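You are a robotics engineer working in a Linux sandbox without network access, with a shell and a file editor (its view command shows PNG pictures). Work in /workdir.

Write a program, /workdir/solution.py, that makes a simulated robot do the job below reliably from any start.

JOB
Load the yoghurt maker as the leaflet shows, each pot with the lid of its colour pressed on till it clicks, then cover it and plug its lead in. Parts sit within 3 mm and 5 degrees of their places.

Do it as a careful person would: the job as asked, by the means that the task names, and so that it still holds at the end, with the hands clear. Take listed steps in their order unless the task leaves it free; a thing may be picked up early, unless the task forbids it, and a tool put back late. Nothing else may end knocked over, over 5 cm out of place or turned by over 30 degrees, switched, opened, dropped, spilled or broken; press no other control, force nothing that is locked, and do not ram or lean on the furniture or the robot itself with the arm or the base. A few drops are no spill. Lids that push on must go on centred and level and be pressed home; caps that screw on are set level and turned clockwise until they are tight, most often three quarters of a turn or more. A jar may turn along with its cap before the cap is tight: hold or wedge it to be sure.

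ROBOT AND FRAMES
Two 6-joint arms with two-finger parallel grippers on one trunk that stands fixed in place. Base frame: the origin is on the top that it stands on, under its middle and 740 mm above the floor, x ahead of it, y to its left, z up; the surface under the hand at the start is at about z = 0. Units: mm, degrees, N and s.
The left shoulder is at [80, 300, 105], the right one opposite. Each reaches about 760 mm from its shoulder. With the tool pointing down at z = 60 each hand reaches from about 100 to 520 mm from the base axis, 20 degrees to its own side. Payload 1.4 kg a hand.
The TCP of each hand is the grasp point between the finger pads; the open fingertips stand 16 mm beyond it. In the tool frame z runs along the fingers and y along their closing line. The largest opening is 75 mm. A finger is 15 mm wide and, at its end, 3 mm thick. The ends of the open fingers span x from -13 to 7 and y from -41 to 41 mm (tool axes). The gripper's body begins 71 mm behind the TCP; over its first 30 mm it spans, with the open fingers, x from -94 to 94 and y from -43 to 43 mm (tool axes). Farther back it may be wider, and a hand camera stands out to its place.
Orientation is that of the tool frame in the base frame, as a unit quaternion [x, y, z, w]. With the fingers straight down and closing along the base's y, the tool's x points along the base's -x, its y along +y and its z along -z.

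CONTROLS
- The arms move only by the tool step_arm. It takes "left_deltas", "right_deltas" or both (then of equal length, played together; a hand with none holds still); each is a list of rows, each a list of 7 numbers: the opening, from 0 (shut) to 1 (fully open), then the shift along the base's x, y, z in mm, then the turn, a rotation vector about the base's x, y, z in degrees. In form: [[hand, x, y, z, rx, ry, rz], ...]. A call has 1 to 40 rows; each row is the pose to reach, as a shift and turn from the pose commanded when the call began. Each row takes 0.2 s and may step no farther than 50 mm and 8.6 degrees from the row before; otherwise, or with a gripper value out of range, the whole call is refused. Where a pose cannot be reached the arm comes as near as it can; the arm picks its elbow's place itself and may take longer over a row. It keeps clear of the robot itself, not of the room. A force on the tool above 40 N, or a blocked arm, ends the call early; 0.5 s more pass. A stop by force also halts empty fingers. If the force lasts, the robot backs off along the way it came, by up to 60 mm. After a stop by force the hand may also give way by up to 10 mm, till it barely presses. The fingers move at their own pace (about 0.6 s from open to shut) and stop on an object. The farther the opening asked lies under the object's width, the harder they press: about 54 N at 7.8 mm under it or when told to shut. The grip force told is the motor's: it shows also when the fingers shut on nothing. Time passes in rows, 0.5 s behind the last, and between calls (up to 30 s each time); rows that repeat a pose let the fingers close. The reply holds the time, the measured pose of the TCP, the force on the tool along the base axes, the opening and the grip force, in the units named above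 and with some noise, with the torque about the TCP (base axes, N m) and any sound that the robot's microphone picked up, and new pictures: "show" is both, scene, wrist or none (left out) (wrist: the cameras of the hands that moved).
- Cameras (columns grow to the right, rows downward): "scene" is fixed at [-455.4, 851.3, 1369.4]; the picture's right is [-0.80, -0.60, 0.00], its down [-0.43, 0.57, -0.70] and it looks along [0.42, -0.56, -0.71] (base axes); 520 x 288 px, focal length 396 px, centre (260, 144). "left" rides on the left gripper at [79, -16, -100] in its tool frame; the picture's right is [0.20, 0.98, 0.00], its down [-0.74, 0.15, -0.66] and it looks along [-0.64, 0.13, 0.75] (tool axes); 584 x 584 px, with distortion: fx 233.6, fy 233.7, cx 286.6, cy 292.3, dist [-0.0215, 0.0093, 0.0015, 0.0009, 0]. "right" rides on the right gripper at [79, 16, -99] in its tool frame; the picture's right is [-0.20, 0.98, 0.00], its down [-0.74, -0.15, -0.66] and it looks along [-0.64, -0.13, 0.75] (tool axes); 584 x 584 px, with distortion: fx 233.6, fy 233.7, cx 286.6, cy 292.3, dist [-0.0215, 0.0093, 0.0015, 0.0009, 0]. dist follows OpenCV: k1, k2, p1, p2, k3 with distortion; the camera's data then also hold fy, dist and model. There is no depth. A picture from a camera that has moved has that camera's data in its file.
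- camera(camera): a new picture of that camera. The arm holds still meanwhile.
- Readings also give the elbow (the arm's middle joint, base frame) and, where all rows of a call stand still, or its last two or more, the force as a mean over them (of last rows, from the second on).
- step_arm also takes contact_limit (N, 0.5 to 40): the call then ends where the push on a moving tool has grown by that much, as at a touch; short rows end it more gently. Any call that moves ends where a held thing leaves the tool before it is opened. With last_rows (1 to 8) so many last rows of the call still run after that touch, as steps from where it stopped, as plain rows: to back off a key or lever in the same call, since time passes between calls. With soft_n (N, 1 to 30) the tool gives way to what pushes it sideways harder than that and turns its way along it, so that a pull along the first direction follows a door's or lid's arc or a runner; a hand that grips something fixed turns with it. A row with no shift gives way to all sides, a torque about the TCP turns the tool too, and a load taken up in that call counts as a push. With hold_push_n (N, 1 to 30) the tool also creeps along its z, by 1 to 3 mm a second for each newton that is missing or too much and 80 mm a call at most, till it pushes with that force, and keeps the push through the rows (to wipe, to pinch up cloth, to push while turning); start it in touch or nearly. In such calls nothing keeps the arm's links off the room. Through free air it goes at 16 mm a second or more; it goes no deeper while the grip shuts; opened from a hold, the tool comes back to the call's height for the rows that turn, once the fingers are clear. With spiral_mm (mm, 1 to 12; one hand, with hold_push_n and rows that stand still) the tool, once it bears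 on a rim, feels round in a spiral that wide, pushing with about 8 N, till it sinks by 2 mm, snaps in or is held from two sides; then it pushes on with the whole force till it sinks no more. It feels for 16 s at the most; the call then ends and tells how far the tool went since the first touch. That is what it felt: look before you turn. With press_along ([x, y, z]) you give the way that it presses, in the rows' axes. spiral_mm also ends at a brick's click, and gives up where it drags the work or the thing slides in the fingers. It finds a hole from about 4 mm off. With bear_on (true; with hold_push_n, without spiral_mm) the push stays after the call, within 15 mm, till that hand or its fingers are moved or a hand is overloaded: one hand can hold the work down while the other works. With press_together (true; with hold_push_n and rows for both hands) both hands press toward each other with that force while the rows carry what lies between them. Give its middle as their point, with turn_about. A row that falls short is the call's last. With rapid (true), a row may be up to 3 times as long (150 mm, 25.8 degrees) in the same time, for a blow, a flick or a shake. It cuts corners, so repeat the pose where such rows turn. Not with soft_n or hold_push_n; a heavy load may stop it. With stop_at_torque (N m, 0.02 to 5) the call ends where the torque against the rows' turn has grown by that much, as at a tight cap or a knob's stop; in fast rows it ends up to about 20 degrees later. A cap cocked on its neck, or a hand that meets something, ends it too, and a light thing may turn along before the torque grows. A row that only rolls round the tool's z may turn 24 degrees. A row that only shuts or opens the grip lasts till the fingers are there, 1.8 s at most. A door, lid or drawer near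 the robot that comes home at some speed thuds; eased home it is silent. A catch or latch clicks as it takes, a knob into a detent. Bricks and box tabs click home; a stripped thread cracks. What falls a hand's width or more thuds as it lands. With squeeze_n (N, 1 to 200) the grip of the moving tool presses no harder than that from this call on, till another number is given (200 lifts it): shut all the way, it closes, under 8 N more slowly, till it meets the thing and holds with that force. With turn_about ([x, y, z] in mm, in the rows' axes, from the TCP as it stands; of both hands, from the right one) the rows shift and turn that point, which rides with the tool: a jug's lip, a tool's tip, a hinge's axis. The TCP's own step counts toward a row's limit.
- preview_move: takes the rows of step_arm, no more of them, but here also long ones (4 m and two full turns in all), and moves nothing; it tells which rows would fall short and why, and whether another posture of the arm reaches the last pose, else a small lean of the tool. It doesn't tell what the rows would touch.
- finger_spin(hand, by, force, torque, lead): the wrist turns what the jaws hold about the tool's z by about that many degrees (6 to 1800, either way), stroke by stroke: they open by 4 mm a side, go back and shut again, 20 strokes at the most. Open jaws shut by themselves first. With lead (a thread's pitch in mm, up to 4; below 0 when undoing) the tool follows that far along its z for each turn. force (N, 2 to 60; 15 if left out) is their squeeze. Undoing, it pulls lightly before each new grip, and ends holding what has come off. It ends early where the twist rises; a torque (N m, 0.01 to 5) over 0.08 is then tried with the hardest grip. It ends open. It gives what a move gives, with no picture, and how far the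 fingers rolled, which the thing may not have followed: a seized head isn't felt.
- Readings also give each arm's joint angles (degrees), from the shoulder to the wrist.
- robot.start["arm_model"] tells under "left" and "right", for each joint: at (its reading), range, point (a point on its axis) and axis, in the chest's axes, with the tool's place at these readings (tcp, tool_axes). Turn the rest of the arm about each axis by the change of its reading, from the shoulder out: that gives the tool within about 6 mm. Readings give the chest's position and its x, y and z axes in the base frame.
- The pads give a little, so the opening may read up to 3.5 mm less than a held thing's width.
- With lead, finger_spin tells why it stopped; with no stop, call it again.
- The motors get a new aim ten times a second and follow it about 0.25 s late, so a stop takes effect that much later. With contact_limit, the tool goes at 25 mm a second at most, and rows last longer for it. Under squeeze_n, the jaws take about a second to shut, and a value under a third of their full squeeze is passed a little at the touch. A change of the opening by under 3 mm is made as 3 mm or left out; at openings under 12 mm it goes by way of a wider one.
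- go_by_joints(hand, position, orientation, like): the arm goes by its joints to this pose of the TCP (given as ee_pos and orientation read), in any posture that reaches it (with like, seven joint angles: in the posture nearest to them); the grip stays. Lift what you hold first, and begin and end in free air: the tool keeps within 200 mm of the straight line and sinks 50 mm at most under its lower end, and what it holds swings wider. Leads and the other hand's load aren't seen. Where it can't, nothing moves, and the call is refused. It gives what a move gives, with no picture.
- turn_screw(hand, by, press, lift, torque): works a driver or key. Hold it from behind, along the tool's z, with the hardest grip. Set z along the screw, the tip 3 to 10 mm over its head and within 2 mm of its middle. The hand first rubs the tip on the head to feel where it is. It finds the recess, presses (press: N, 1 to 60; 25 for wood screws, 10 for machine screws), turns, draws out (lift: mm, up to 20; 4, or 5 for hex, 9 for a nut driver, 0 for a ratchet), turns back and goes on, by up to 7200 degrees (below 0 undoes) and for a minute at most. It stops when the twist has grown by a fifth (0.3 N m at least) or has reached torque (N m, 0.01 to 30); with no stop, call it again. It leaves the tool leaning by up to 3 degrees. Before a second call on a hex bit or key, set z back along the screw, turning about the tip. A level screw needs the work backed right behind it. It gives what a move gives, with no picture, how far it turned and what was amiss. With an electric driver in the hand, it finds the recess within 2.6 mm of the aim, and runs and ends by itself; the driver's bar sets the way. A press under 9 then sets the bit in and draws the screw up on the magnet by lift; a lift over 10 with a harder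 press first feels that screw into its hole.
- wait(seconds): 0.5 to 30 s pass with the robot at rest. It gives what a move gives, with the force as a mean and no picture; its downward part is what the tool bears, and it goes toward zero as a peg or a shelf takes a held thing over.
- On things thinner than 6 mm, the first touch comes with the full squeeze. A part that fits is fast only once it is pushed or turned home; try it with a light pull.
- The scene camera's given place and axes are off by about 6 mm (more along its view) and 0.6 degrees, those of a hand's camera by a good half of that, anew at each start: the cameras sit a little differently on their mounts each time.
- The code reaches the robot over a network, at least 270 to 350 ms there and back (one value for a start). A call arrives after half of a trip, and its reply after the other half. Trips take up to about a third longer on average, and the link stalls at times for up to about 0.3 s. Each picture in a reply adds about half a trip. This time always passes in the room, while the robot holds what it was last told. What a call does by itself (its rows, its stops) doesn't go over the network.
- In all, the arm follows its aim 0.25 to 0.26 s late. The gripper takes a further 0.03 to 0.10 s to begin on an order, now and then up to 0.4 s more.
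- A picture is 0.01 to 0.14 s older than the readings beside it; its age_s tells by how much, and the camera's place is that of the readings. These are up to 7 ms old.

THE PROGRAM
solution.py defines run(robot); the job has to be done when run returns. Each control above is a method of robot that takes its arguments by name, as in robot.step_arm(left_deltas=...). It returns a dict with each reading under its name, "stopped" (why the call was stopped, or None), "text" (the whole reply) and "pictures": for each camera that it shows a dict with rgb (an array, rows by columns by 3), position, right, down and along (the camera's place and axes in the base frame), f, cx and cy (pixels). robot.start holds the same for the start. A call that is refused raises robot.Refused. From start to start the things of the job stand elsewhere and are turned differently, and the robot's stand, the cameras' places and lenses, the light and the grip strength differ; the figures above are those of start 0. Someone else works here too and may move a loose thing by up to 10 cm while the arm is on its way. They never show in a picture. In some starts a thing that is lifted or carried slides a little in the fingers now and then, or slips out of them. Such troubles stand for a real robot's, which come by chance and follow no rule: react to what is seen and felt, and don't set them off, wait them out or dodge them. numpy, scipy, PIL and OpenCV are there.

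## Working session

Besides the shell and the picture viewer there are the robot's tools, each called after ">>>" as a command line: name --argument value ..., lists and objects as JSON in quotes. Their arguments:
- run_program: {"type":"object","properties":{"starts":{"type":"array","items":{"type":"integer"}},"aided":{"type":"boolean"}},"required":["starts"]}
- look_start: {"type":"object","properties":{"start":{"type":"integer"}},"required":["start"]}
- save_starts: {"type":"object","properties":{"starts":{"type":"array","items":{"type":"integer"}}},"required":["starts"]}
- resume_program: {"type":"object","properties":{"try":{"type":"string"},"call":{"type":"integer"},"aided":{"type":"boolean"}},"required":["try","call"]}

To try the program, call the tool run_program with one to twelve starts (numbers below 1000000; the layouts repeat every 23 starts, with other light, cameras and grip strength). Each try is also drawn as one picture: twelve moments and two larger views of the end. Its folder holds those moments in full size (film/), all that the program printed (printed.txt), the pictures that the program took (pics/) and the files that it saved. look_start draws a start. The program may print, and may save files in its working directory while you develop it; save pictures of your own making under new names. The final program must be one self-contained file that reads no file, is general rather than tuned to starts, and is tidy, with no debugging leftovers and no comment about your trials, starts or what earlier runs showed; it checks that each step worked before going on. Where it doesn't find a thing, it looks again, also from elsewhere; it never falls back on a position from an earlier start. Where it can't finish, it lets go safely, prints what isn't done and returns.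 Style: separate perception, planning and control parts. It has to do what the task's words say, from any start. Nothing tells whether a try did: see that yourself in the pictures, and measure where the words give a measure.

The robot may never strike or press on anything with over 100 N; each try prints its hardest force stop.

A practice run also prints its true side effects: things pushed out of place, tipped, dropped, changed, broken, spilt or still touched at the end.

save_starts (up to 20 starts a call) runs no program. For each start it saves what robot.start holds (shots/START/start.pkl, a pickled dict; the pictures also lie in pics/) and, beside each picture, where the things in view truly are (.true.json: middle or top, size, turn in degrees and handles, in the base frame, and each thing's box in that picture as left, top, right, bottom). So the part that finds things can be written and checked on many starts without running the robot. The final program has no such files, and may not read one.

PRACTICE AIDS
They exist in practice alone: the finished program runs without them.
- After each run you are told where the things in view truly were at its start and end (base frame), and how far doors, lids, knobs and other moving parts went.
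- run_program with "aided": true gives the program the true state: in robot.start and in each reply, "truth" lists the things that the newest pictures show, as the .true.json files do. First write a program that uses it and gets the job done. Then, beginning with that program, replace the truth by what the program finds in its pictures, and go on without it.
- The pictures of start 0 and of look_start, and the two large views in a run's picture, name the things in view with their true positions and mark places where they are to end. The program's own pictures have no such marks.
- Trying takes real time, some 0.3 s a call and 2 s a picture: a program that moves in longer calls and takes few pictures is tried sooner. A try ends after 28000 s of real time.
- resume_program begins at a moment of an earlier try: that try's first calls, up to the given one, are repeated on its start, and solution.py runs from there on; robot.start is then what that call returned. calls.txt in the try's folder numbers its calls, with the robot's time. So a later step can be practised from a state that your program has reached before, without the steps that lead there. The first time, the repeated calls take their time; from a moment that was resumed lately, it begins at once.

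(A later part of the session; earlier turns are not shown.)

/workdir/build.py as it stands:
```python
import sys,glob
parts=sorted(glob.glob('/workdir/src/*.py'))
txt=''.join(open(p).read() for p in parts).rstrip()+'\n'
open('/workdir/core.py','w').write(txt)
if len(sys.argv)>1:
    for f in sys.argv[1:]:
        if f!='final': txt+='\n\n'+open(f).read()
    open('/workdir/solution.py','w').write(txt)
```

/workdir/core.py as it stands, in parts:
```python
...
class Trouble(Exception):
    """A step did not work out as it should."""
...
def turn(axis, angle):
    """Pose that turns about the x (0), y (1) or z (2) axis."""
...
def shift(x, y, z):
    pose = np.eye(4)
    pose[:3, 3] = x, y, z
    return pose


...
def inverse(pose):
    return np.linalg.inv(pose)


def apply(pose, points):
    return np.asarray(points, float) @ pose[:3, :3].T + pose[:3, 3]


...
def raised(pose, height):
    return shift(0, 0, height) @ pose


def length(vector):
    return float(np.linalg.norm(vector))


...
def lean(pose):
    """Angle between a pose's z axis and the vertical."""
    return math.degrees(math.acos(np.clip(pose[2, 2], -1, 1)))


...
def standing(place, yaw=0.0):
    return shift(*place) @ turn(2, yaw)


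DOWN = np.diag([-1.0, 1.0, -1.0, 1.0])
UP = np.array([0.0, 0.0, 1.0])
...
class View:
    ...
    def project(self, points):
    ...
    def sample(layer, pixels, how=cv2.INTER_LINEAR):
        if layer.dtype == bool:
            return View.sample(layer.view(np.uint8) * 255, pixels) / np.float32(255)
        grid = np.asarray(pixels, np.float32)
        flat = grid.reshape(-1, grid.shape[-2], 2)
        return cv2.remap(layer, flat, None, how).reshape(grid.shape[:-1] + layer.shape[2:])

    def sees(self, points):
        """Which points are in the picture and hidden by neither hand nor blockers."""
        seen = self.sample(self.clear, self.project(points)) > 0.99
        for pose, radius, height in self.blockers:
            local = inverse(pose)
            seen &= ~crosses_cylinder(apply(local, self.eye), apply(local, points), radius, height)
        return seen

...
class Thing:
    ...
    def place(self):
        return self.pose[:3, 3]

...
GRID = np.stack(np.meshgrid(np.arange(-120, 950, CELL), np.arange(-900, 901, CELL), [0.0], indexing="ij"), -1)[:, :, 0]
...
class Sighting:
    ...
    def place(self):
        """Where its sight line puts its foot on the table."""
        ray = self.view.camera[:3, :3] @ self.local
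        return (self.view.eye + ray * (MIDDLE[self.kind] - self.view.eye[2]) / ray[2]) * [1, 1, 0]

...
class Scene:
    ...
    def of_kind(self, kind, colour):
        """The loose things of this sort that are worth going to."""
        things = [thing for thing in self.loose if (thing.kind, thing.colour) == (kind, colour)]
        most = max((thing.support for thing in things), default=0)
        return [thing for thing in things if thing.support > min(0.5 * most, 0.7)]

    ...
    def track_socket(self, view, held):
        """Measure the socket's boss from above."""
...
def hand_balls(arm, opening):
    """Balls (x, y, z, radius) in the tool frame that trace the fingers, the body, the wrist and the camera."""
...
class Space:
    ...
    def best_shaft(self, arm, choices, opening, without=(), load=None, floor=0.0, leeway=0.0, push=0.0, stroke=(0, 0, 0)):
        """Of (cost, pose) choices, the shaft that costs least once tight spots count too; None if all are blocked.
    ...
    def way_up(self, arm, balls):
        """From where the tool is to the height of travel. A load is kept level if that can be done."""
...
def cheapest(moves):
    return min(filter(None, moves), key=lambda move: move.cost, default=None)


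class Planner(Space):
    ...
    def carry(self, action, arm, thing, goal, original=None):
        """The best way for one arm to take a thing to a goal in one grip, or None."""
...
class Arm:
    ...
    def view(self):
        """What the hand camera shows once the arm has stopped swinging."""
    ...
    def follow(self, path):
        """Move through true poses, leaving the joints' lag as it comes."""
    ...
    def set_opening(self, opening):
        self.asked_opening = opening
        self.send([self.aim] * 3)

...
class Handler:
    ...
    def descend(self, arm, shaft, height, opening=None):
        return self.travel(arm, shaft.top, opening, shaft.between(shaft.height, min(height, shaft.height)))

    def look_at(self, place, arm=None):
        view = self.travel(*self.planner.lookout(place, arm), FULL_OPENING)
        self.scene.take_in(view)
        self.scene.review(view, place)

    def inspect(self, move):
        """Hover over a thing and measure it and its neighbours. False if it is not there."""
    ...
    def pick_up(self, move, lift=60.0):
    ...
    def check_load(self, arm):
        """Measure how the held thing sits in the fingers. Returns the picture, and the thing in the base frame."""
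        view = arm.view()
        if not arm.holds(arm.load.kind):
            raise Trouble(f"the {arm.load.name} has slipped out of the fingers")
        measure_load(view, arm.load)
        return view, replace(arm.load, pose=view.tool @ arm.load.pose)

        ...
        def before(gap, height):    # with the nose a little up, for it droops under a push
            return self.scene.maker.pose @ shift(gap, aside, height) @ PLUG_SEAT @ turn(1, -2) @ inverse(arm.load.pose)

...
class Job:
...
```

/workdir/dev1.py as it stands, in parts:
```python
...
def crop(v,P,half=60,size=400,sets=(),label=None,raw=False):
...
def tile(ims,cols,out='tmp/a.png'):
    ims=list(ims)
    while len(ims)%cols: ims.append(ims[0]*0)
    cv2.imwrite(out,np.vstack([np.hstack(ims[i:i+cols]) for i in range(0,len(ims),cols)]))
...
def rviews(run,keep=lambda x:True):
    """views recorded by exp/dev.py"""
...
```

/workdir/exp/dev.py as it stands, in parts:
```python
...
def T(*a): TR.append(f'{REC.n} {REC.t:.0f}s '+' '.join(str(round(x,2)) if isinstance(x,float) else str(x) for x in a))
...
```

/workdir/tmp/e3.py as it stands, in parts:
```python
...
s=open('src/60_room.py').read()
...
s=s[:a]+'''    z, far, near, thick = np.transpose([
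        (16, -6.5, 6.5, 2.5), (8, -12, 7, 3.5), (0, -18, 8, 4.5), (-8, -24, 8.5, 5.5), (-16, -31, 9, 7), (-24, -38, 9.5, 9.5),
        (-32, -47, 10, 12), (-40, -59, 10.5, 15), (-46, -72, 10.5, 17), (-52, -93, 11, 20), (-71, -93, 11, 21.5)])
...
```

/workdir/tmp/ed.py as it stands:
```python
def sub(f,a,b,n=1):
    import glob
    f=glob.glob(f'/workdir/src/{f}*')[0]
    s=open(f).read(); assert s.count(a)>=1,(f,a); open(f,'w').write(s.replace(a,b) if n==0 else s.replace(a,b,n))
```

```bash
cd /workdir && cat tmp/g6.py; cat exp/dev.py; cat dev1.py; cat tmp/ed.py; ls runs | tail -30
```

```text
from dev1 import *
def tail(view,load):
    xs=np.arange(0,-32,-.5)
    rows=apply(view.tool@load.pose,[[(x,y,15.6) for y in range(-7,8,2)] for x in xs])
    green=(view.sample(view.image,view.project(rows))[...,1]*view.sees(rows)).max(1)
    return xs[np.argmax(green>(green[0]+green.max())/2)]
for run in sorted(glob.glob('runs/06[89]_*'))+sorted(glob.glob('runs/05[26]_*')):
    R=rviews(run[5:],lambda x:x['load'] and x['load']['kind']=='plug')
    print(run[5:],*[float(tail(v,v.load)) for v in list(R.values())],end=' | ')
import pickle,sys,os,copy,traceback,time as _time
np.set_printoptions(precision=1,suppress=True,linewidth=200)
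RESUME=None
class Rec:
    def __init__(s,r,n=0): s.r=r; s.start=r.start; s.Refused=r.Refused; s.n=n; s.t=0; s.now=r.start.get('truth') or []; s.log=[]
    def __getattr__(s,n):
        def f(**k):
            o=getattr(s.r,n)(**k); s.n+=1; s.t=o.get('time_s',s.t); s.now=o.get('truth') or s.now
            x=[l for l in o['text'].split('\n') if not l.startswith(('left_','right_','time_s','chest','stops so far','every row')) and 'joints allow a turn' not in l]
            if x and x!=['taken']: T('!',' | '.join(x)[:230])
            s.log.append((s.n,{a:b for a,b in o.items() if a not in('pictures','text')})); return o
        return f
REC=None; TR=[]; VIEWS=[]; JOB=None
def T(*a): TR.append(f'{REC.n} {REC.t:.0f}s '+' '.join(str(round(x,2)) if isinstance(x,float) else str(x) for x in a))
def tru(kind,near):
    nm={'pot':'yoghurt pot','lid':'lid','cover':'cover','plug':'plug','maker':'maker'}[kind]
    c=[t for t in REC.now if t['name'].endswith(nm)]
    if not c: return None
    t=min(c,key=lambda t:length(np.array(t['centre'])-near)); P=np.array(t['centre'],float)
    if kind=='maker': return apply(standing(P*[1,1,0],t['yaw']+180),[-9.5,-4.2,0]),wrap(t['yaw']+180)
    return P-[0,0,HEIGHT[kind]/2],t['tilt']
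def wrapm(cls,name,after):
    old=getattr(cls,name)
    def f(self,*a,**k):
        r=old(self,*a,**k); after(self,r,*a,**k); return r
    setattr(cls,name,f)
FITS=[]
_fe=fit_edges
def fit_edges(*a,**k):
    f=_fe(*a,**k); FITS.append(f); del FITS[:-400]; return f
fs=lambda n=1:' '.join(f'{f.share:.2f}/{f.count}' for f in FITS[-n:])
def dsc(a,p): return f"t{lean(p@DOWN):.0f}/{wrap(bearing(np.cross(p[:3,1],UP))-bearing(p[:3,3]-a.linkage.base)):.0f}"
def onview(a,v):
    if len(REC.log)>1 and a.name+'_ee_pos' in REC.log[-2][1]:
        d=length(np.subtract(REC.log[-1][1][a.name+'_ee_pos'],REC.log[-2][1][a.name+'_ee_pos']))
        if d>.5 and (not VIEWS or VIEWS[-1]['n']!=REC.n): T(' drift',d)
    S=JOB.scene; VIEWS.append(dict(n=REC.n,arm=a.name,pic={k:x for k,x in v.picture.items() if k!='rgb'},mount=v.mount,tool=v.tool,opening=v.opening,load=copy.deepcopy(a.load),maker=copy.deepcopy(S.maker),fitted=copy.deepcopy(S.fitted),loose=copy.deepcopy(S.loose),truth=REC.now,by=sys._getframe(3).f_code.co_name))
wrapm(Arm,'view',onview)
wrapm(Scene,'confirm',lambda s,r,v,t,d:T(' confirm',t.name,r,t.place,fs(),tru(t.kind,t.place)))
_tm=Scene.track_maker
def tm(s,*a):
    del FITS[:]; r=_tm(s,*a); f=max(FITS,key=lambda f:f.count*f.share); T(' maker',r,s.maker.place,bearing(s.maker.pose[:,0]),f'{f.share:.2f}/{f.count} n{len(FITS)}',tru('maker',s.maker.place)); return r
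Scene.track_maker=tm
wrapm(Scene,'track_socket',lambda s,r,*a:T(' socket',r,apply(s.maker.pose,[133,0,0]),fs(2)))
wrapm(Scene,'admit',lambda s,r,v,p:T(' admit',r,fs(),FITS[-1].pose[:3,3]-s.on_maker(p).place,tru(p.kind,s.on_maker(p).place)))
_ml=measure_load
def measure_load(v,l):
    del FITS[:]; _ml(v,l); FITS[1:]=[best_fit(FITS[1:] or FITS)] if FITS else []
def onload(s,r,a):
    G=inverse(a.load.pose); T(' load',apply(G,[0,0,9]),'pitch',lean(G@DOWN),'lean',lean(r[1].pose),r[1].place,fs(2),'w',a.opening,tru(a.load.kind,r[1].place))
wrapm(Handler,'check_load',onload)
wrapm(Arm,'sink',lambda a,r,sh,**k:T(' sink',float(r),'off',difference(sh.pose,a.tool)[:2],'F',a.force))
wrapm(Arm,"bear",lambda a,r,g,w,F,l,j=False:T('  bear',F,difference(g,a.tool),a.force,a.snapped))
wrapm(Planner,"next_move",lambda s,m,t,g,h=None:T('plan',len(t),*((m.action,m.arm.name,m.thing.name,m.thing.place,dsc(m.arm,m.pick.pose),m.goal,float(m.cost)) if m else ())))
wrapm(Planner,'maker_turn',lambda s,r,p,**k:T('turn',r,p.place,bearing(p.pose[:,0])))
wrapm(Planner,'lookout',lambda s,r,p,a=None:T('lookout',p))
wrapm(Job,'survey',lambda s,r:T('survey',s.scene.maker.place,[a.calibration.offsets for a in s.arms],' '.join(f'{t.colour[0]}{t.kind[:2]}{t.support:.1f}@{t.place[0]:.0f},{t.place[1]:.0f}' for t in s.scene.loose)))
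def onq(s,r,action,*a):
    if r: T('TROUBLE',action.__name__,r); print(REC.n,action.__name__,a if action.__name__!='park' else '',str(r)[:100])
wrapm(Job,'quietly',onq)
_att=Job.attempt; STATES={}
def att(self,action,args):
    i=[(s[1].__name__,s[2]) for s in _steps(self)].index((action.__name__,args)); T('STEP',i,action.__name__,args,f'cpu{_time.process_time():.0f}')
    STATES[i]=pickle.dumps(dict(n=REC.n,scene={k:([vars(t) for t in v] if k in('loose','fitted') else vars(v) if k=='maker' and v else v) for k,v in vars(self.scene).items()},arms=[(a.calibration.offsets,a.calibration.mount,a.aim,a.asked_opening) for a in self.arms]))
    return _att(self,action,args)
Job.attempt=att; _steps=Job.steps
def run(robot):
    global REC,JOB
    REC=Rec(robot)
    if RESUME:
        st=pickle.loads(pickle.load(open(f'/workdir/runs/{RESUME[0]}/states.pkl','rb'))[RESUME[1]]); REC.n=st['n']
        REC.start=dict(robot.start,pictures={h:dict(position=[0,0,0],right=[1,0,0],down=[0,1,0],along=[0,0,1]) for h in('left','right')})
    JOB=Job(REC)
    if RESUME:
        for k,v in st['scene'].items(): setattr(JOB.scene,k,[Thing(**t) for t in v] if k in('loose','fitted') else Thing(**v) if k=='maker' else v)
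        for a,(o,m,aim,op) in zip(JOB.arms,st['arms']): a.calibration.adopt(o); a.calibration.mount=m; a.aim=aim; a.asked_opening=op; a.reply=dict(a.reply,pictures={})
        JOB.scene.maker.error=3.0
        Job.steps=lambda s:_steps(s)[RESUME[1]:RESUME[2]]
    try: JOB.run()
    except Exception: print(traceback.format_exc()[-900:])
    finally:
        open('trace.txt','w').write('\n'.join(TR)+'\n'); pickle.dump(STATES,open('states.pkl','wb'))
        pickle.dump(([{k:(vars(x) if isinstance(x,Thing) else [vars(t) for t in x] if k in('loose','fitted') else x) for k,x in v.items()} for v in VIEWS],REC.log),open('views.pkl','wb'))
        print('calls',REC.n,'time',REC.t,'cpu',round(_time.process_time()))
import os,pickle,glob,json,time,sys
os.system('python3 /workdir/build.py')
from core import *
np.set_printoptions(precision=2,suppress=True,linewidth=200)
def readpose(o,h):
    T=shift(*o[h+'_ee_pos']); T[:3,:3]=Rotation.from_quat(o[h+'_orientation']).as_matrix(); return T
def campose(p):
    T=shift(*p['position']); T[:3,:3]=Rotation.from_matrix(np.array([p['right'],p['down'],p['along']]).T).as_matrix(); return T
def rawview(o,h):
    T=readpose(o,h); p=o['pictures'][h]; return View(p,inverse(T)@campose(p),T,o[h+'_grip_width'])
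def bgr(v): return np.clip(v.image,0,255).astype(np.uint8)[...,::-1].copy()
def dots(im,px,col,s=1,o=(0,0),r=1):
    for p in (np.asarray(px)-o+.5)*s-.5:
        if abs(p).max()<3000: cv2.circle(im,(int(p[0]*16),int(p[1]*16)),int(r*14),col,-1,cv2.LINE_AA,4)
def crop(v,P,half=60,size=400,sets=(),label=None,raw=False):
    c=np.round(v.project(np.array(P))).astype(int); o=c-half
    src=v.picture['rgb'][...,::-1] if raw else bgr(v)
    im=np.pad(src,((600,600),(600,600),(0,0)))[o[1]+600:o[1]+600+2*half,o[0]+600:o[0]+600+2*half]
    im=cv2.resize(im,(size,size),interpolation=cv2.INTER_CUBIC)
    for pts,col in sets: dots(im,v.project(pts),col,size/2/half,o)
    im=im[::-1,::-1].copy()
    if label: cv2.putText(im,str(label),(3,14),0,.5,(0,0,255),1)
    return im
def outline(v,shape,pose):
    r=shape(apply(inverse(pose),v.eye)); P=apply(pose,r[:,:3]); return P[v.sees(P)] if len(P) else P
def tile(ims,cols,out='tmp/a.png'):
    ims=list(ims)
    while len(ims)%cols: ims.append(ims[0]*0)
    cv2.imwrite(out,np.vstack([np.hstack(ims[i:i+cols]) for i in range(0,len(ims),cols)]))
def views_of(run,cal='runs/011_start1/cal.pkl',h='right'):
    ex=pickle.load(open(cal,'rb')); L=pickle.load(open(f'runs/{run}/log.pkl','rb'))[0]; i=int(h=='right')
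    c=Calibration(Linkage(h)); c.adopt(ex['off'][i]); out=[]
    for n,o in enumerate(L):
        if h in o.get('pictures',{}) and h+'_ee_pos' in o:
            v=View(o['pictures'][h],ex['mount'][i],c.tool(c.linkage.joints(readpose(o,h))),o[h+'_grip_width']); v.n=n; v.o=o; out.append(v)
    return out,ex['M']
def rectify(v,pose,u,w,res=.1):
    """picture warped on the plane pose @ (u,w,0)"""
    U,W=np.meshgrid(np.arange(*u,res),np.arange(w[1],w[0],-res)); px=v.project(apply(pose,np.dstack([U,W,0*U])))
    im=np.clip(v.sample(v.image,px,cv2.INTER_CUBIC),0,255); im=((im/255)**.7*255).astype(np.uint8)[...,::-1].copy()
    for x in range(int(np.ceil(u[0]/5)*5),int(u[1]),5):
        X=int((x-u[0])/res); im[::6,X]=(0,0,255); cv2.putText(im,str(x),(X,10),0,.35,(0,255,255))
    for y in range(int(np.ceil(w[0]/5)*5)+5,int(w[1]),5):
        Y=int((w[1]-y)/res); im[Y,::6]=(0,0,255); cv2.putText(im,str(y),(0,Y),0,.35,(0,255,255))
    return im
def rviews(run,keep=lambda x:True):
    """views recorded by exp/dev.py"""
    d=glob.glob(f'runs/{run}*')[0]; V,log=pickle.load(open(d+'/views.pkl','rb')); out={}; off=0
    F=sorted(glob.glob(d+'/pics/*.png')); F=[f for f in F if not os.path.basename(f).startswith('000')]
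    keys=list(dict.fromkeys((x['n'],x['arm']) for x in V)); byn={(int(os.path.basename(f).split('_')[0]),os.path.basename(f).split('_')[1][:-4]):f for f in F}
    if not all(k in byn for k in keys):
        ks=sorted(byn); idx={}
        for k in keys:
            x=[x for x in V if (x['n'],x['arm'])==k][0]
            idx[k]=min((q for q in ks if q[1]==k[1]),key=lambda q:length(np.subtract(json.load(open(byn[q][:-4]+'.json'))['position'],x['pic']['position'])))
        byn={k:byn[q] for k,q in idx.items()}
    for x in V:
        k=(x['n'],x['arm'])
        if x['n'] in out: out[x['n']].bys.append(x['by']); continue
        if not keep(x): continue
        v=View(dict(x['pic'],rgb=cv2.imread(byn[k])[...,::-1].copy()),x['mount'],x['tool'],x['opening']); v.n=x['n']; v.bys=[x['by']]; v.truth=x['truth']; v.arm=x['arm']
        S=Scene(); S.maker=x['maker'] and Thing(**x['maker']); S.fitted=[Thing(**t) for t in x['fitted']]; S.loose=[Thing(**t) for t in x['loose']]; v.scene=S; v.load=x['load'] and Thing(**x['load']); out[v.n]=v
    return out
def judged(v,shape,pose):
    """(good points, bad points) of a shape's visible edges"""
    r=shape(apply(inverse(pose),v.eye)); r=r[v.sees(apply(pose,r[:,:3]))]; P=apply(pose,r[:,:3]); px=v.project(P)
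    al=v.project(apply(pose,r[:,:3]+.1*r[:,3:6]))-px; n=al[:,::-1]*[-1,1]/np.linalg.norm(al,axis=1)[:,None]
    o,c=v.find_edges(px,n,r[:,6:],2); g=(c>.03)&(abs(o)<.8); return [(P[g],(0,255,0)),(P[~g],(0,0,255))]
class FakeArm:
    def __init__(s,n,st):
        s.name=n; s.linkage=Linkage(n); s.calibration=Calibration(s.linkage); s.calibration.adopt(st[0]); s.calibration.mount=st[1]
        s.tool=s.calibration.tool(s.linkage.joints(st[2])); s.load=None
def state(run,i):
    st=pickle.loads(pickle.load(open(glob.glob(f'runs/{run}*')[0]+'/states.pkl','rb'))[i]); S=Scene()
    for k,v in st['scene'].items(): setattr(S,k,[Thing(**t) for t in v] if k in('loose','fitted') else Thing(**v) if k=='maker' else v)
    A=[FakeArm(n,a) for n,a in zip(('left','right'),st['arms'])]
    return S,A,Planner(S,A)
def desc(a,p): return f"t{lean(p@DOWN):.0f}/{wrap(bearing(np.cross(p[:3,1],UP))-bearing(p[:3,3]-a.linkage.base)):.0f}"
def sub(f,a,b,n=1):
    import glob
    f=glob.glob(f'/workdir/src/{f}*')[0]
    s=open(f).read(); assert s.count(a)>=1,(f,a); open(f,'w').write(s.replace(a,b) if n==0 else s.replace(a,b,n))
058_start57
059_start56
060_start56
061_start56
062_start56
063_start56
064_start56
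065_start56
066_start56
067_start56
068_start100
068_start101
068_start102
068_start103
068_start104
068_start105
068_start106
068_start107
068_start108
068_start109
069_start110
069_start111
069_start112
069_start113
069_start114
069_start115
069_start116
069_start117
069_start118
069_start119
```

```bash
cd /workdir; cat exp/fl.py; cat tmp/p0.py
```

```text
_lp=Job.lid_pot; DONE=set()
def lid_pot(self,colour,well):
    if colour not in DONE:
        DONE.add(colour)
        things=self.scene.of_kind('lid',colour)
        for t in things: t.upturned=True
        m=self.planner.next_move(things,apply(self.scene.maker.pose,WELLS[well]+LID_SEAT*UP))
        if m and m.action=='flip' and self.handler.inspect(m):
            m.thing.upturned=True
            m=self.planner.next_move([m.thing],apply(self.scene.maker.pose,WELLS[well]+LID_SEAT*UP),m.arm); self.handler.flip(m)
        for t in self.scene.loose:
            if t in things: t.upturned=False
        for t in self.scene.of_kind('lid',colour):
            if not t.upturned and t.error<2: T('NOT UPTURNED?',t.place)
        keep=[t for t in self.scene.of_kind('lid',colour) if not t.upturned] if any(t.upturned for t in self.scene.loose) else []
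        self.scene.loose=[t for t in self.scene.loose if t not in keep]
        try: return _lp(self,colour,well)
        finally:
            for t in keep:
                if all(apart(t.place,o.place)>30 for o in self.scene.loose): self.scene.loose.append(t)
    return _lp(self,colour,well)
Job.lid_pot=lid_pot
_iu=is_upturned
def is_upturned(view,lid):
    r=_iu(view,lid); T(' hollow',r); return r
_fl=Handler.flip; NF=[0]
def flip(self,m):
    NF[0]+=1
    if NF[0]>8: raise KeyError('enough')
    return _fl(self,m)
Handler.flip=flip
wrapm(Arm,'set_opening',lambda a,r,o:T(' open',float(o),a.opening,a.reply[a.name+'_grasp_force']))
wrapm(Arm,'set_squeeze',lambda a,r,o:T(' squeeze',float(o),a.opening,a.reply[a.name+'_grasp_force']))
wrapm(Arm,'bear',lambda a,r,*k:T('    grip',a.opening,a.reply[a.name+'_grasp_force']))
from dev1 import *
sys.path.insert(0,'tmp'); from lay import layout
ex=pickle.load(open('runs/011_start1/cal.pkl','rb'))
OFF=np.array(eval(os.environ.get('OFF','0,0,0')),float)
class FA:
    def __init__(s,n):
        s.name=n; s.linkage=Linkage(n); s.load=None; s.calibration=Calibration(s.linkage); s.calibration.mount=ex['mount'][n=='right']; s.tool=stance(s,-60*s.linkage.side,190,175,3)
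CO=dict(quince='yellow',damson='purple',plain='white')
def scene_of(s):
    S=Scene()
    for t in layout(s):
        n=t['name'].split(); P=np.r_[t['centre'][:2],0]+OFF
        if 'maker' in n: S.maker=Thing('maker','white',standing(apply(standing(P,t['yaw']+180),[-9.5,-4.2,0]),t['yaw']+180))
        elif 'lid' in n: S.loose.append(Thing('lid',n[0],standing(P),2,2))
        elif 'pot' in n: S.loose.append(Thing('pot',CO[n[0]],standing(P),2,2))
        elif 'cover' in n: S.loose.append(Thing('cover','green',standing(P),2,2))
    m=S.maker
    pl=standing((227,430,0),180) if s==12 else standing(m.place+(72,186,0),135) if s in(7,9,13,14,21,22) else standing((277,-71 if s in (18,20) else -120,0),180)
    pl=shift(*OFF)@pl if s not in(7,9,13,14,21,22) else pl
    S.loose.append(Thing('plug','dark',pl,2,2)); S.bare[:]=(GRID[...,0]>0)&(GRID[...,0]<700)&(abs(GRID[...,1])<500)
    return S
def desc(a,p): 
    return f"t{lean(p@DOWN):.0f}/{wrap(bearing(np.cross(p[:3,1],UP))-bearing(p[:3,3]-a.linkage.base)):.0f}"
def sim(s,S=None):
    S=S or scene_of(s); A=[FA('left'),FA('right')]; P=Planner(S,A); out=[]; t0=time.time()
    plug=S.of_kind('plug','dark')[0]
    try: ang=P.maker_turn(plug,2)
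    except Trouble as e: ang=0; out.append('NOTURN')
    out.append(f'turn{ang}')
    n=math.ceil(abs(ang)/45)
    for i in range(n):
        try: m=P.stroke(ang/n); out.append(f's{m.cost:.1f}')
        except Trouble: out.append('NOSTROKE')
        S.maker.pose=S.maker.pose@turn(2,ang/n)
    def go(a,sh,op,load=None):
        try: P.route(a,sh.top,op,load)
        except Trouble: out.append('NOROUTE')
        a.tool=sh.top
    for kind,z,L in (('pot',WELL_FLOOR,LEAFLET),('lid',LID_SEAT,LEAFLET),('cover',DECK,[('green',0)])):
        for c,w in L:
            seat=WELLS[w]+z*UP; goal=apply(S.maker.pose,seat); tag=''
            if not S.of_kind(kind,c): continue
            for k in range(5):
                m=P.next_move(S.of_kind(kind,c),goal)
                if m is None: out.append(f'{tag}NONE:{kind}{c}{[t.place[:2] for t in S.of_kind(kind,c)]}'); break
                go(m.arm,m.pick,75)
                if m.action=='drag': m.thing.pose=standing(m.thing.place+.85*(m.goal-m.thing.place)); tag+='D'; continue
                load=replace(m.thing,pose=pose_in_hand(m.pick.pose,m.thing)); S.lifted(m.thing); d=P.drop_site(m.action,m.arm,load,m.goal); go(m.arm,d,54,load)
                if m.action=='fit':
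                    S.fitted.append(replace(m.thing,pose=standing(seat))); out.append(f'{tag}{lean(m.pick.pose@DOWN):.0f}'+(f'({m.cost:.0f})' if m.cost>7 else '')); break
                m.thing.pose=standing(m.goal); S.loose.append(m.thing); tag+=f'{m.arm.name[0]}{lean(m.pick.pose@DOWN):.0f}>'
        out.append('|')
    m=P.plugging(plug,S.maker.pose,-6); out.append(f'plug {m.arm.name[0]} {desc(m.arm,m.pick.pose)} c{m.cost:.1f}' if m else 'NOPLUG')
    print(s,' '.join(out),f'{time.time()-t0:.0f}s',flush=True)
if __name__=='__main__':
    for s in map(int,sys.argv[1:]): sim(s)
```

```bash
cd /workdir && ./py tmp/g6.py; echo; ./trc 069_start111 700 900 | grep -v "  bear" | tail -50
```

```text
068_start100 -14.5 -13.5 -14.0 | 068_start101 -16.5 -15.0 -15.0 | 068_start102 -15.0 -15.0 -15.0 | 068_start103 -16.5 -15.5 -15.5 | 068_start104 -16.5 -16.0 -15.5 | 068_start105 -17.0 -15.0 -15.0 | 068_start106 -16.5 -15.5 -15.5 | 068_start107 -17.5 -15.5 -16.0 | 068_start108 -15.0 -14.5 -14.5 | 068_start109 -9.0 -11.0 -11.0 | 069_start110 -14.0 -14.0 -14.0 | 069_start111 -15.5 -8.5 -7.0 -7.5 -7.0 -6.5 -6.5 -6.0 -6.5 -5.0 -7.0 -4.5 -15.5 -15.5 -15.5 | 069_start112 -14.0 -14.0 -14.5 | 069_start113 -17.0 -15.5 -15.5 | 069_start114 -17.5 -16.0 -15.5 | 069_start115 -16.5 -15.5 -16.0 | 069_start116 -13.0 -13.5 -13.5 | 069_start117 | 069_start118 -16.0 -14.5 -15.0 | 069_start119 -15.5 -15.0 -15.5 | 052_start46 -14.0 -13.5 -13.0 | 052_start48 -15.0 -14.5 -14.5 | 052_start52 -15.0 -14.0 -14.0 | 052_start53 | 052_start54 -15.5 -15.0 -15.0 | 052_start58 -16.0 -15.5 -15.5 | 052_start59 -17.5 -15.5 -15.0 | 052_start60 -16.0 -15.5 -15.5 | 052_start67 | 056_start47 -15.5 -15.0 -15.0 | 056_start49 | 056_start50 -14.5 -14.0 -14.0 | 056_start51 -15.0 -15.0 -15.5 | 056_start53 -15.5 -14.5 -15.0 |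 056_start55 -17.0 -15.0 -15.0 | 056_start56 | 056_start57 -16.0 -15.0 -15.5 | 056_start61 -15.5 -15.5 -15.5 | 
710 1341s  drift 0.55
710 1341s  load [ 0.6 -0.5  5.6] pitch 0.04 lean 2.29 [ 362.9 -119.7   39.1] 0.71/10 0.71/10 w 19.0 None
710 1341s  socket True [ 356.7 -170.2   -1.5] 0.78/32 0.76/31
713 1345s  load [ 0.4 -0.5  5.1] pitch 0.04 lean 2.29 [ 362.1 -133.    32.3] 0.79/11 0.79/11 w 19.0 None
713 1345s  socket True [ 357.4 -169.7   -1.5] 0.78/29 0.78/29
717 1350s  sink 0.37 off [ 0.1 -0.2] F [-1.9 -0.4  1.2]
735 1382s  load [ 0.3 -0.5  4.7] pitch 0.02 lean 2.36 [ 354.  -120.8   39.6] 0.86/12 0.86/12 w 19.0 None
735 1382s  socket True [ 357.  -170.2   -1.5] 0.80/45 0.80/45
739 1387s  load [ 0.2 -0.5  4.5] pitch 0.02 lean 2.43 [ 352.6 -133.5   30.7] 0.79/11 0.79/11 w 19.0 None
739 1387s  socket True [ 358.3 -169.4   -1.4] 0.82/41 0.82/41
744 1393s  sink 0.14 off [ 0.2 -0.3] F [-0.1 -0.1  0.9]
760 1422s TROUBLE plug_in the plug does not click in
763 1433s  drift 0.67
763 1433s  load [ 0.  -0.5  4.3] pitch 0.03 lean 0.56 [ 277.8 -122.9   37.4] 0.71/10 0.71/10 w 19.0 None
767 1438s  sink 5.61 off [-1.6 -0.7] F [-0.4 -2.  13.1]
771 1445s  drift 0.67
773 1449s  confirm plug True [ 275.4 -122.     1.6] 0.94/48 None
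775 1454s  confirm plug True [ 275.9 -121.2   -0.8] 0.94/46 None
781 1462s  sink -1.03 off [-0.7 -0.8] F [ 0.2 -0.1  0.2]
785 1468s  load [ 0.8 -0.3  8.4] pitch 0.17 lean 0.32 [ 277.5 -121.9   39.7] 0.82/14 0.82/14 w 19.4 None
787 1476s  load [ 1.  -0.3  8.7] pitch 0.15 lean 1.71 [ 358.1 -119.    41.3] 0.88/15 0.88/15 w 19.0 None
787 1476s  socket True [ 356.9 -169.6   -1.4] 0.77/43 0.77/43
790 1480s  load [ 1.1 -0.4  8.7] pitch 0.11 lean 1.98 [ 357.5 -132.2   27.9] 0.88/15 0.88/15 w 19.0 None
790 1480s  socket True [ 357.8 -170.2   -1.4] 0.82/41 0.80/40
795 1486s  sink 0.2 off [ 0.1 -0.5] F [0.6 0.5 0.5]
803 1499s ! heard: snap
808 1508s  drift 0.54
808 1508s  admit True 0.76/37 [-0.5  1.6  2. ] None
```

```bash
cd /workdir && PYTHONPATH=tmp python3 - <<'E'
from ed import sub
sub('40','''def looks_right(view, thing):''','''def has_swung(view, plug):
    """Whether a held plug has pivoted between the fingers: its dark back then ends elsewhere than it should."""
    behind = np.arange(0, 32, 0.5)
    rows = apply(plug.pose, [[(-x, y, 15.6) for y in range(-7, 8, 2)] for x in behind])
    green = (view.sample(view.image, view.project(rows))[..., 1] * view.sees(rows)).max(1)
    return not 12 < behind[np.argmax(green > (green[0] + green.max()) / 2)] < 20


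def looks_right(view, thing):''')
sub('75','''            if not self.scene.track_socket(*self.check_load(arm)):
                raise Trouble("the socket is not to be seen")
            if lean(before(0, 0) @ DOWN) > 8:
                raise''','''            view, plug = self.check_load(arm)
            if not self.scene.track_socket(view, plug):
                raise Trouble("the socket is not to be seen")
            if lean(before(0, 0) @ DOWN) > 8 or self.regrips < 2 and has_swung(view, plug):
                self.regrips += 1
                raise''')
sub('75','''        self.maker_slid = 0.0   # how far the plug has pushed the maker
''','''        self.maker_slid = 0.0   # how far the plug has pushed the maker
        self.regrips = 0        # how often the plug has been put back to be gripped anew
''')
E
cat > tmp/h1.py <<'E'
from dev1 import *
R=rviews('069_start117',lambda x:x['n'] in (161,163,169,171,180))
ims=[]
for n,v in R.items():
    ims.append(crop(v,[348,-566,27],half=int(70*233/length(v.eye-[348,-566,27])),size=380,label=n))
tile(ims,3)
E
./py tmp/h1.py; ./trc 069_start117 105 135
```

```text
107 242s  drift 0.58
107 242s  confirm purple pot True [ 370.9 -567.6    0.9] 0.82/59 ([ 379., -562.,    0.]), 0)
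116 254s  sink -0.17 off [-0.2  0.3] F [-0.1  0.2  1.1]
120 260s  drift 0.51
120 260s  load [-0.1  0.1 38.4] pitch 10.31 lean 0.31 [ 371.  -568.2   58.7] 0.92/49 0.92/49 w 53.3 ([ 380., -564.,   56.]), 0)
121 264s ! heard: thud | stopped in row 14 (right hand): the held thing left the tool; the commanded pose is now the measured one
121 264s TROUBLE load_pot the right arm was stopped
123 267s plan 1 fit right purple pot [ 151.9 -441.7    0. ] t10/-30 [ 345.5 -376.    26.4] 2.35
125 273s  confirm purple pot True [ 151.4 -441.4   -0.7] 0.73/51 ([ 160., -436.,    0.]), 0)
125 273s plan 1 fit right purple pot [ 151.4 -441.4   -0.7] t10/-30 [ 345.5 -376.    26.4] 2.35
128 278s  confirm purple pot True [ 151.1 -441.7   -0.1] 0.83/58 ([ 160., -436.,    0.]), 0)
```

View /workdir/tmp/a.png

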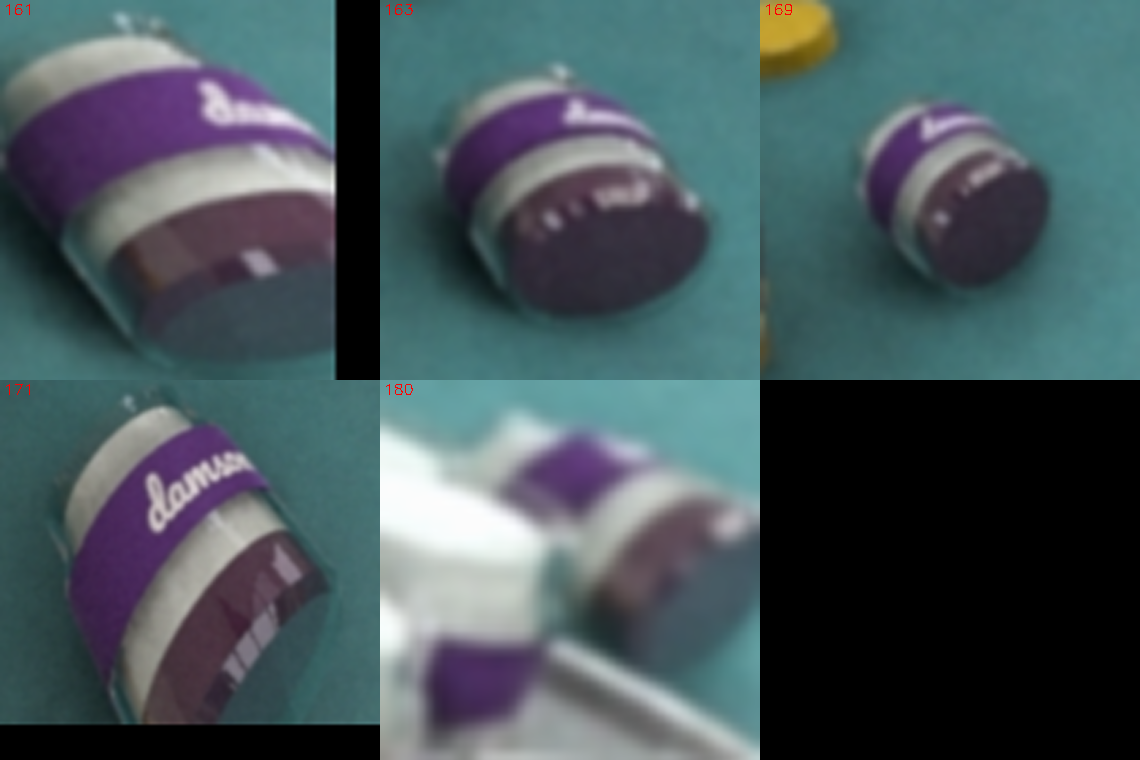

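```bash
cd /workdir && cat > tmp/h2.py <<'E'
from dev1 import *
R=rviews('069_start117',lambda x:x['n'] in (171,))
for t in R[171].truth:
    if 'pot' in t['name']: print(t)
E
./py tmp/h2.py
cat > exp/fp.py <<'E'
RS=np.random.default_rng(int(abs(sum(map(float,[0])))))
def tip_one(self,colour):
    h,P,S=self.handler,self.planner,self.scene
    moves=[P.carry('stage',a,t,t.place) for a in self.arms for t in S.of_kind('pot',colour)]
    m=cheapest(moves)
    if not m or not h.inspect(m): return None
    arm=m.arm; m=P.carry('stage',arm,m.thing,m.thing.place); h.pick_up(m)
    rs=np.random.default_rng(int(abs(m.thing.place[0]*1000)))
    spots=P.spots(m.thing,arm,30); rs.shuffle(spots)
    for spot in spots:
        for _ in range(20):
            pose=standing(spot+rs.uniform(45,70)*UP,rs.uniform(0,360))@turn(1,rs.uniform(42,55))@turn(2,rs.uniform(0,360))@shift(0,0,-30)@inverse(arm.load.pose)
            sh=P.best_shaft(arm,[(0,raised(pose,15))],75,load=arm.load,leeway=25)
            if sh: break
        if sh: break
    h.descend(arm,sh,0); arm.set_opening(75); arm.load=None; arm.follow(P.way_up(arm,hand_balls(arm,75)))
    T('DROPPED',colour,spot)
    return arm,spot
E
cat > exp/fp1.py <<'E'
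def gather(self):
    for colour in ('white','yellow','purple'):
        r=tip_one(self,colour)
        if not r: continue
        arm,spot=r; rs=np.random.default_rng(int(abs(spot[0])))
        self.handler.look_at(spot,arm)
        for k in range(2):
            self.handler.look_at(spot+rs.uniform(-90,90,3)*[1,1,0],arm)
        self.scene.bare&=np.linalg.norm(GRID-spot,axis=2)>110
Job.gather=gather
_st0=_steps
def _steps(s): return _st0(s)[:1]+[('gather',s.gather,())]
Job.steps=_steps; Job.TRIES=1
E
EXTRA="exp/fp.py exp/fp1.py" ./mk
```

```text
{'name': 'plain yoghurt pot', 'centre': [355.0, -299.0, 56.0], 'size': [54.0, 54.0, 64.0], 'yaw': 97.0, 'tilt': 0, 'foot_top_z': [24.0, 88.0]}
{'name': 'damson yoghurt pot', 'centre': [357.0, -561.0, 27.0], 'size': [54.0, 54.0, 64.0], 'yaw': -108.0, 'tilt': 90, 'foot_top_z': [-8.0, 63.0]}
{'name': 'quince yoghurt pot', 'centre': [395.0, -471.0, 32.0], 'size': [54.0, 54.0, 64.0], 'yaw': -116.0, 'tilt': 0, 'foot_top_z': [0.0, 64.0]}
{'name': 'damson yoghurt pot', 'centre': [354.0, -372.0, 56.0], 'size': [54.0, 54.0, 64.0], 'yaw': 162.0, 'tilt': 0, 'foot_top_z': [24.0, 88.0]}
{'name': 'quince yoghurt pot', 'centre': [497.0, -508.0, 32.0], 'size': [54.0, 54.0, 64.0], 'yaw': 169.0, 'tilt': 0, 'foot_top_z': [0.0, 64.0]}
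{'name': 'damson yoghurt pot', 'centre': [292.0, -264.0, 56.0], 'size': [54.0, 54.0, 64.0], 'yaw': -31.0, 'tilt': 0, 'foot_top_z': [24.0, 88.0]}
{'name': 'quince yoghurt pot', 'centre': [534.0, -366.0, 32.0], 'size': [54.0, 54.0, 64.0], 'yaw': 148.0, 'tilt': 0, 'foot_top_z': [0.0, 64.0]}
{'name': 'purple pot lid', 'centre': [178.0, 181.0, 8.0], 'size': [56.0, 56.0, 16.0], 'yaw': 167.0, 'tilt': 0, 'foot_top_z': [0.0, 16.0]}
{'name': 'yellow pot lid', 'centre': [45.0, -100.0, 8.0], 'size': [56.0, 56.0, 16.0], 'yaw': -76.0, 'tilt': 0, 'foot_top_z': [0.0, 16.0]}
{'name': 'purple pot lid', 'centre': [197.0, 60.0, 8.0], 'size': [56.0, 56.0, 16.0], 'yaw': -171.0, 'tilt': 0, 'foot_top_z': [0.0, 16.0]}
{'name': 'yellow pot lid', 'centre': [530.0, -627.0, 8.0], 'size': [56.0, 56.0, 16.0], 'yaw': 41.0, 'tilt': 0, 'foot_top_z': [0.0, 16.0]}
{'name': 'purple pot lid', 'centre': [384.0, -57.0, 8.0], 'size': [56.0, 56.0, 16.0], 'yaw': -96.0, 'tilt': 0, 'foot_top_z': [0.0, 16.0]}
{'name': 'yellow pot lid', 'centre': [342.0, 253.0, 8.0], 'size': [56.0, 56.0, 16.0], 'yaw': -140.0, 'tilt': 0, 'foot_top_z': [0.0, 16.0]}
```

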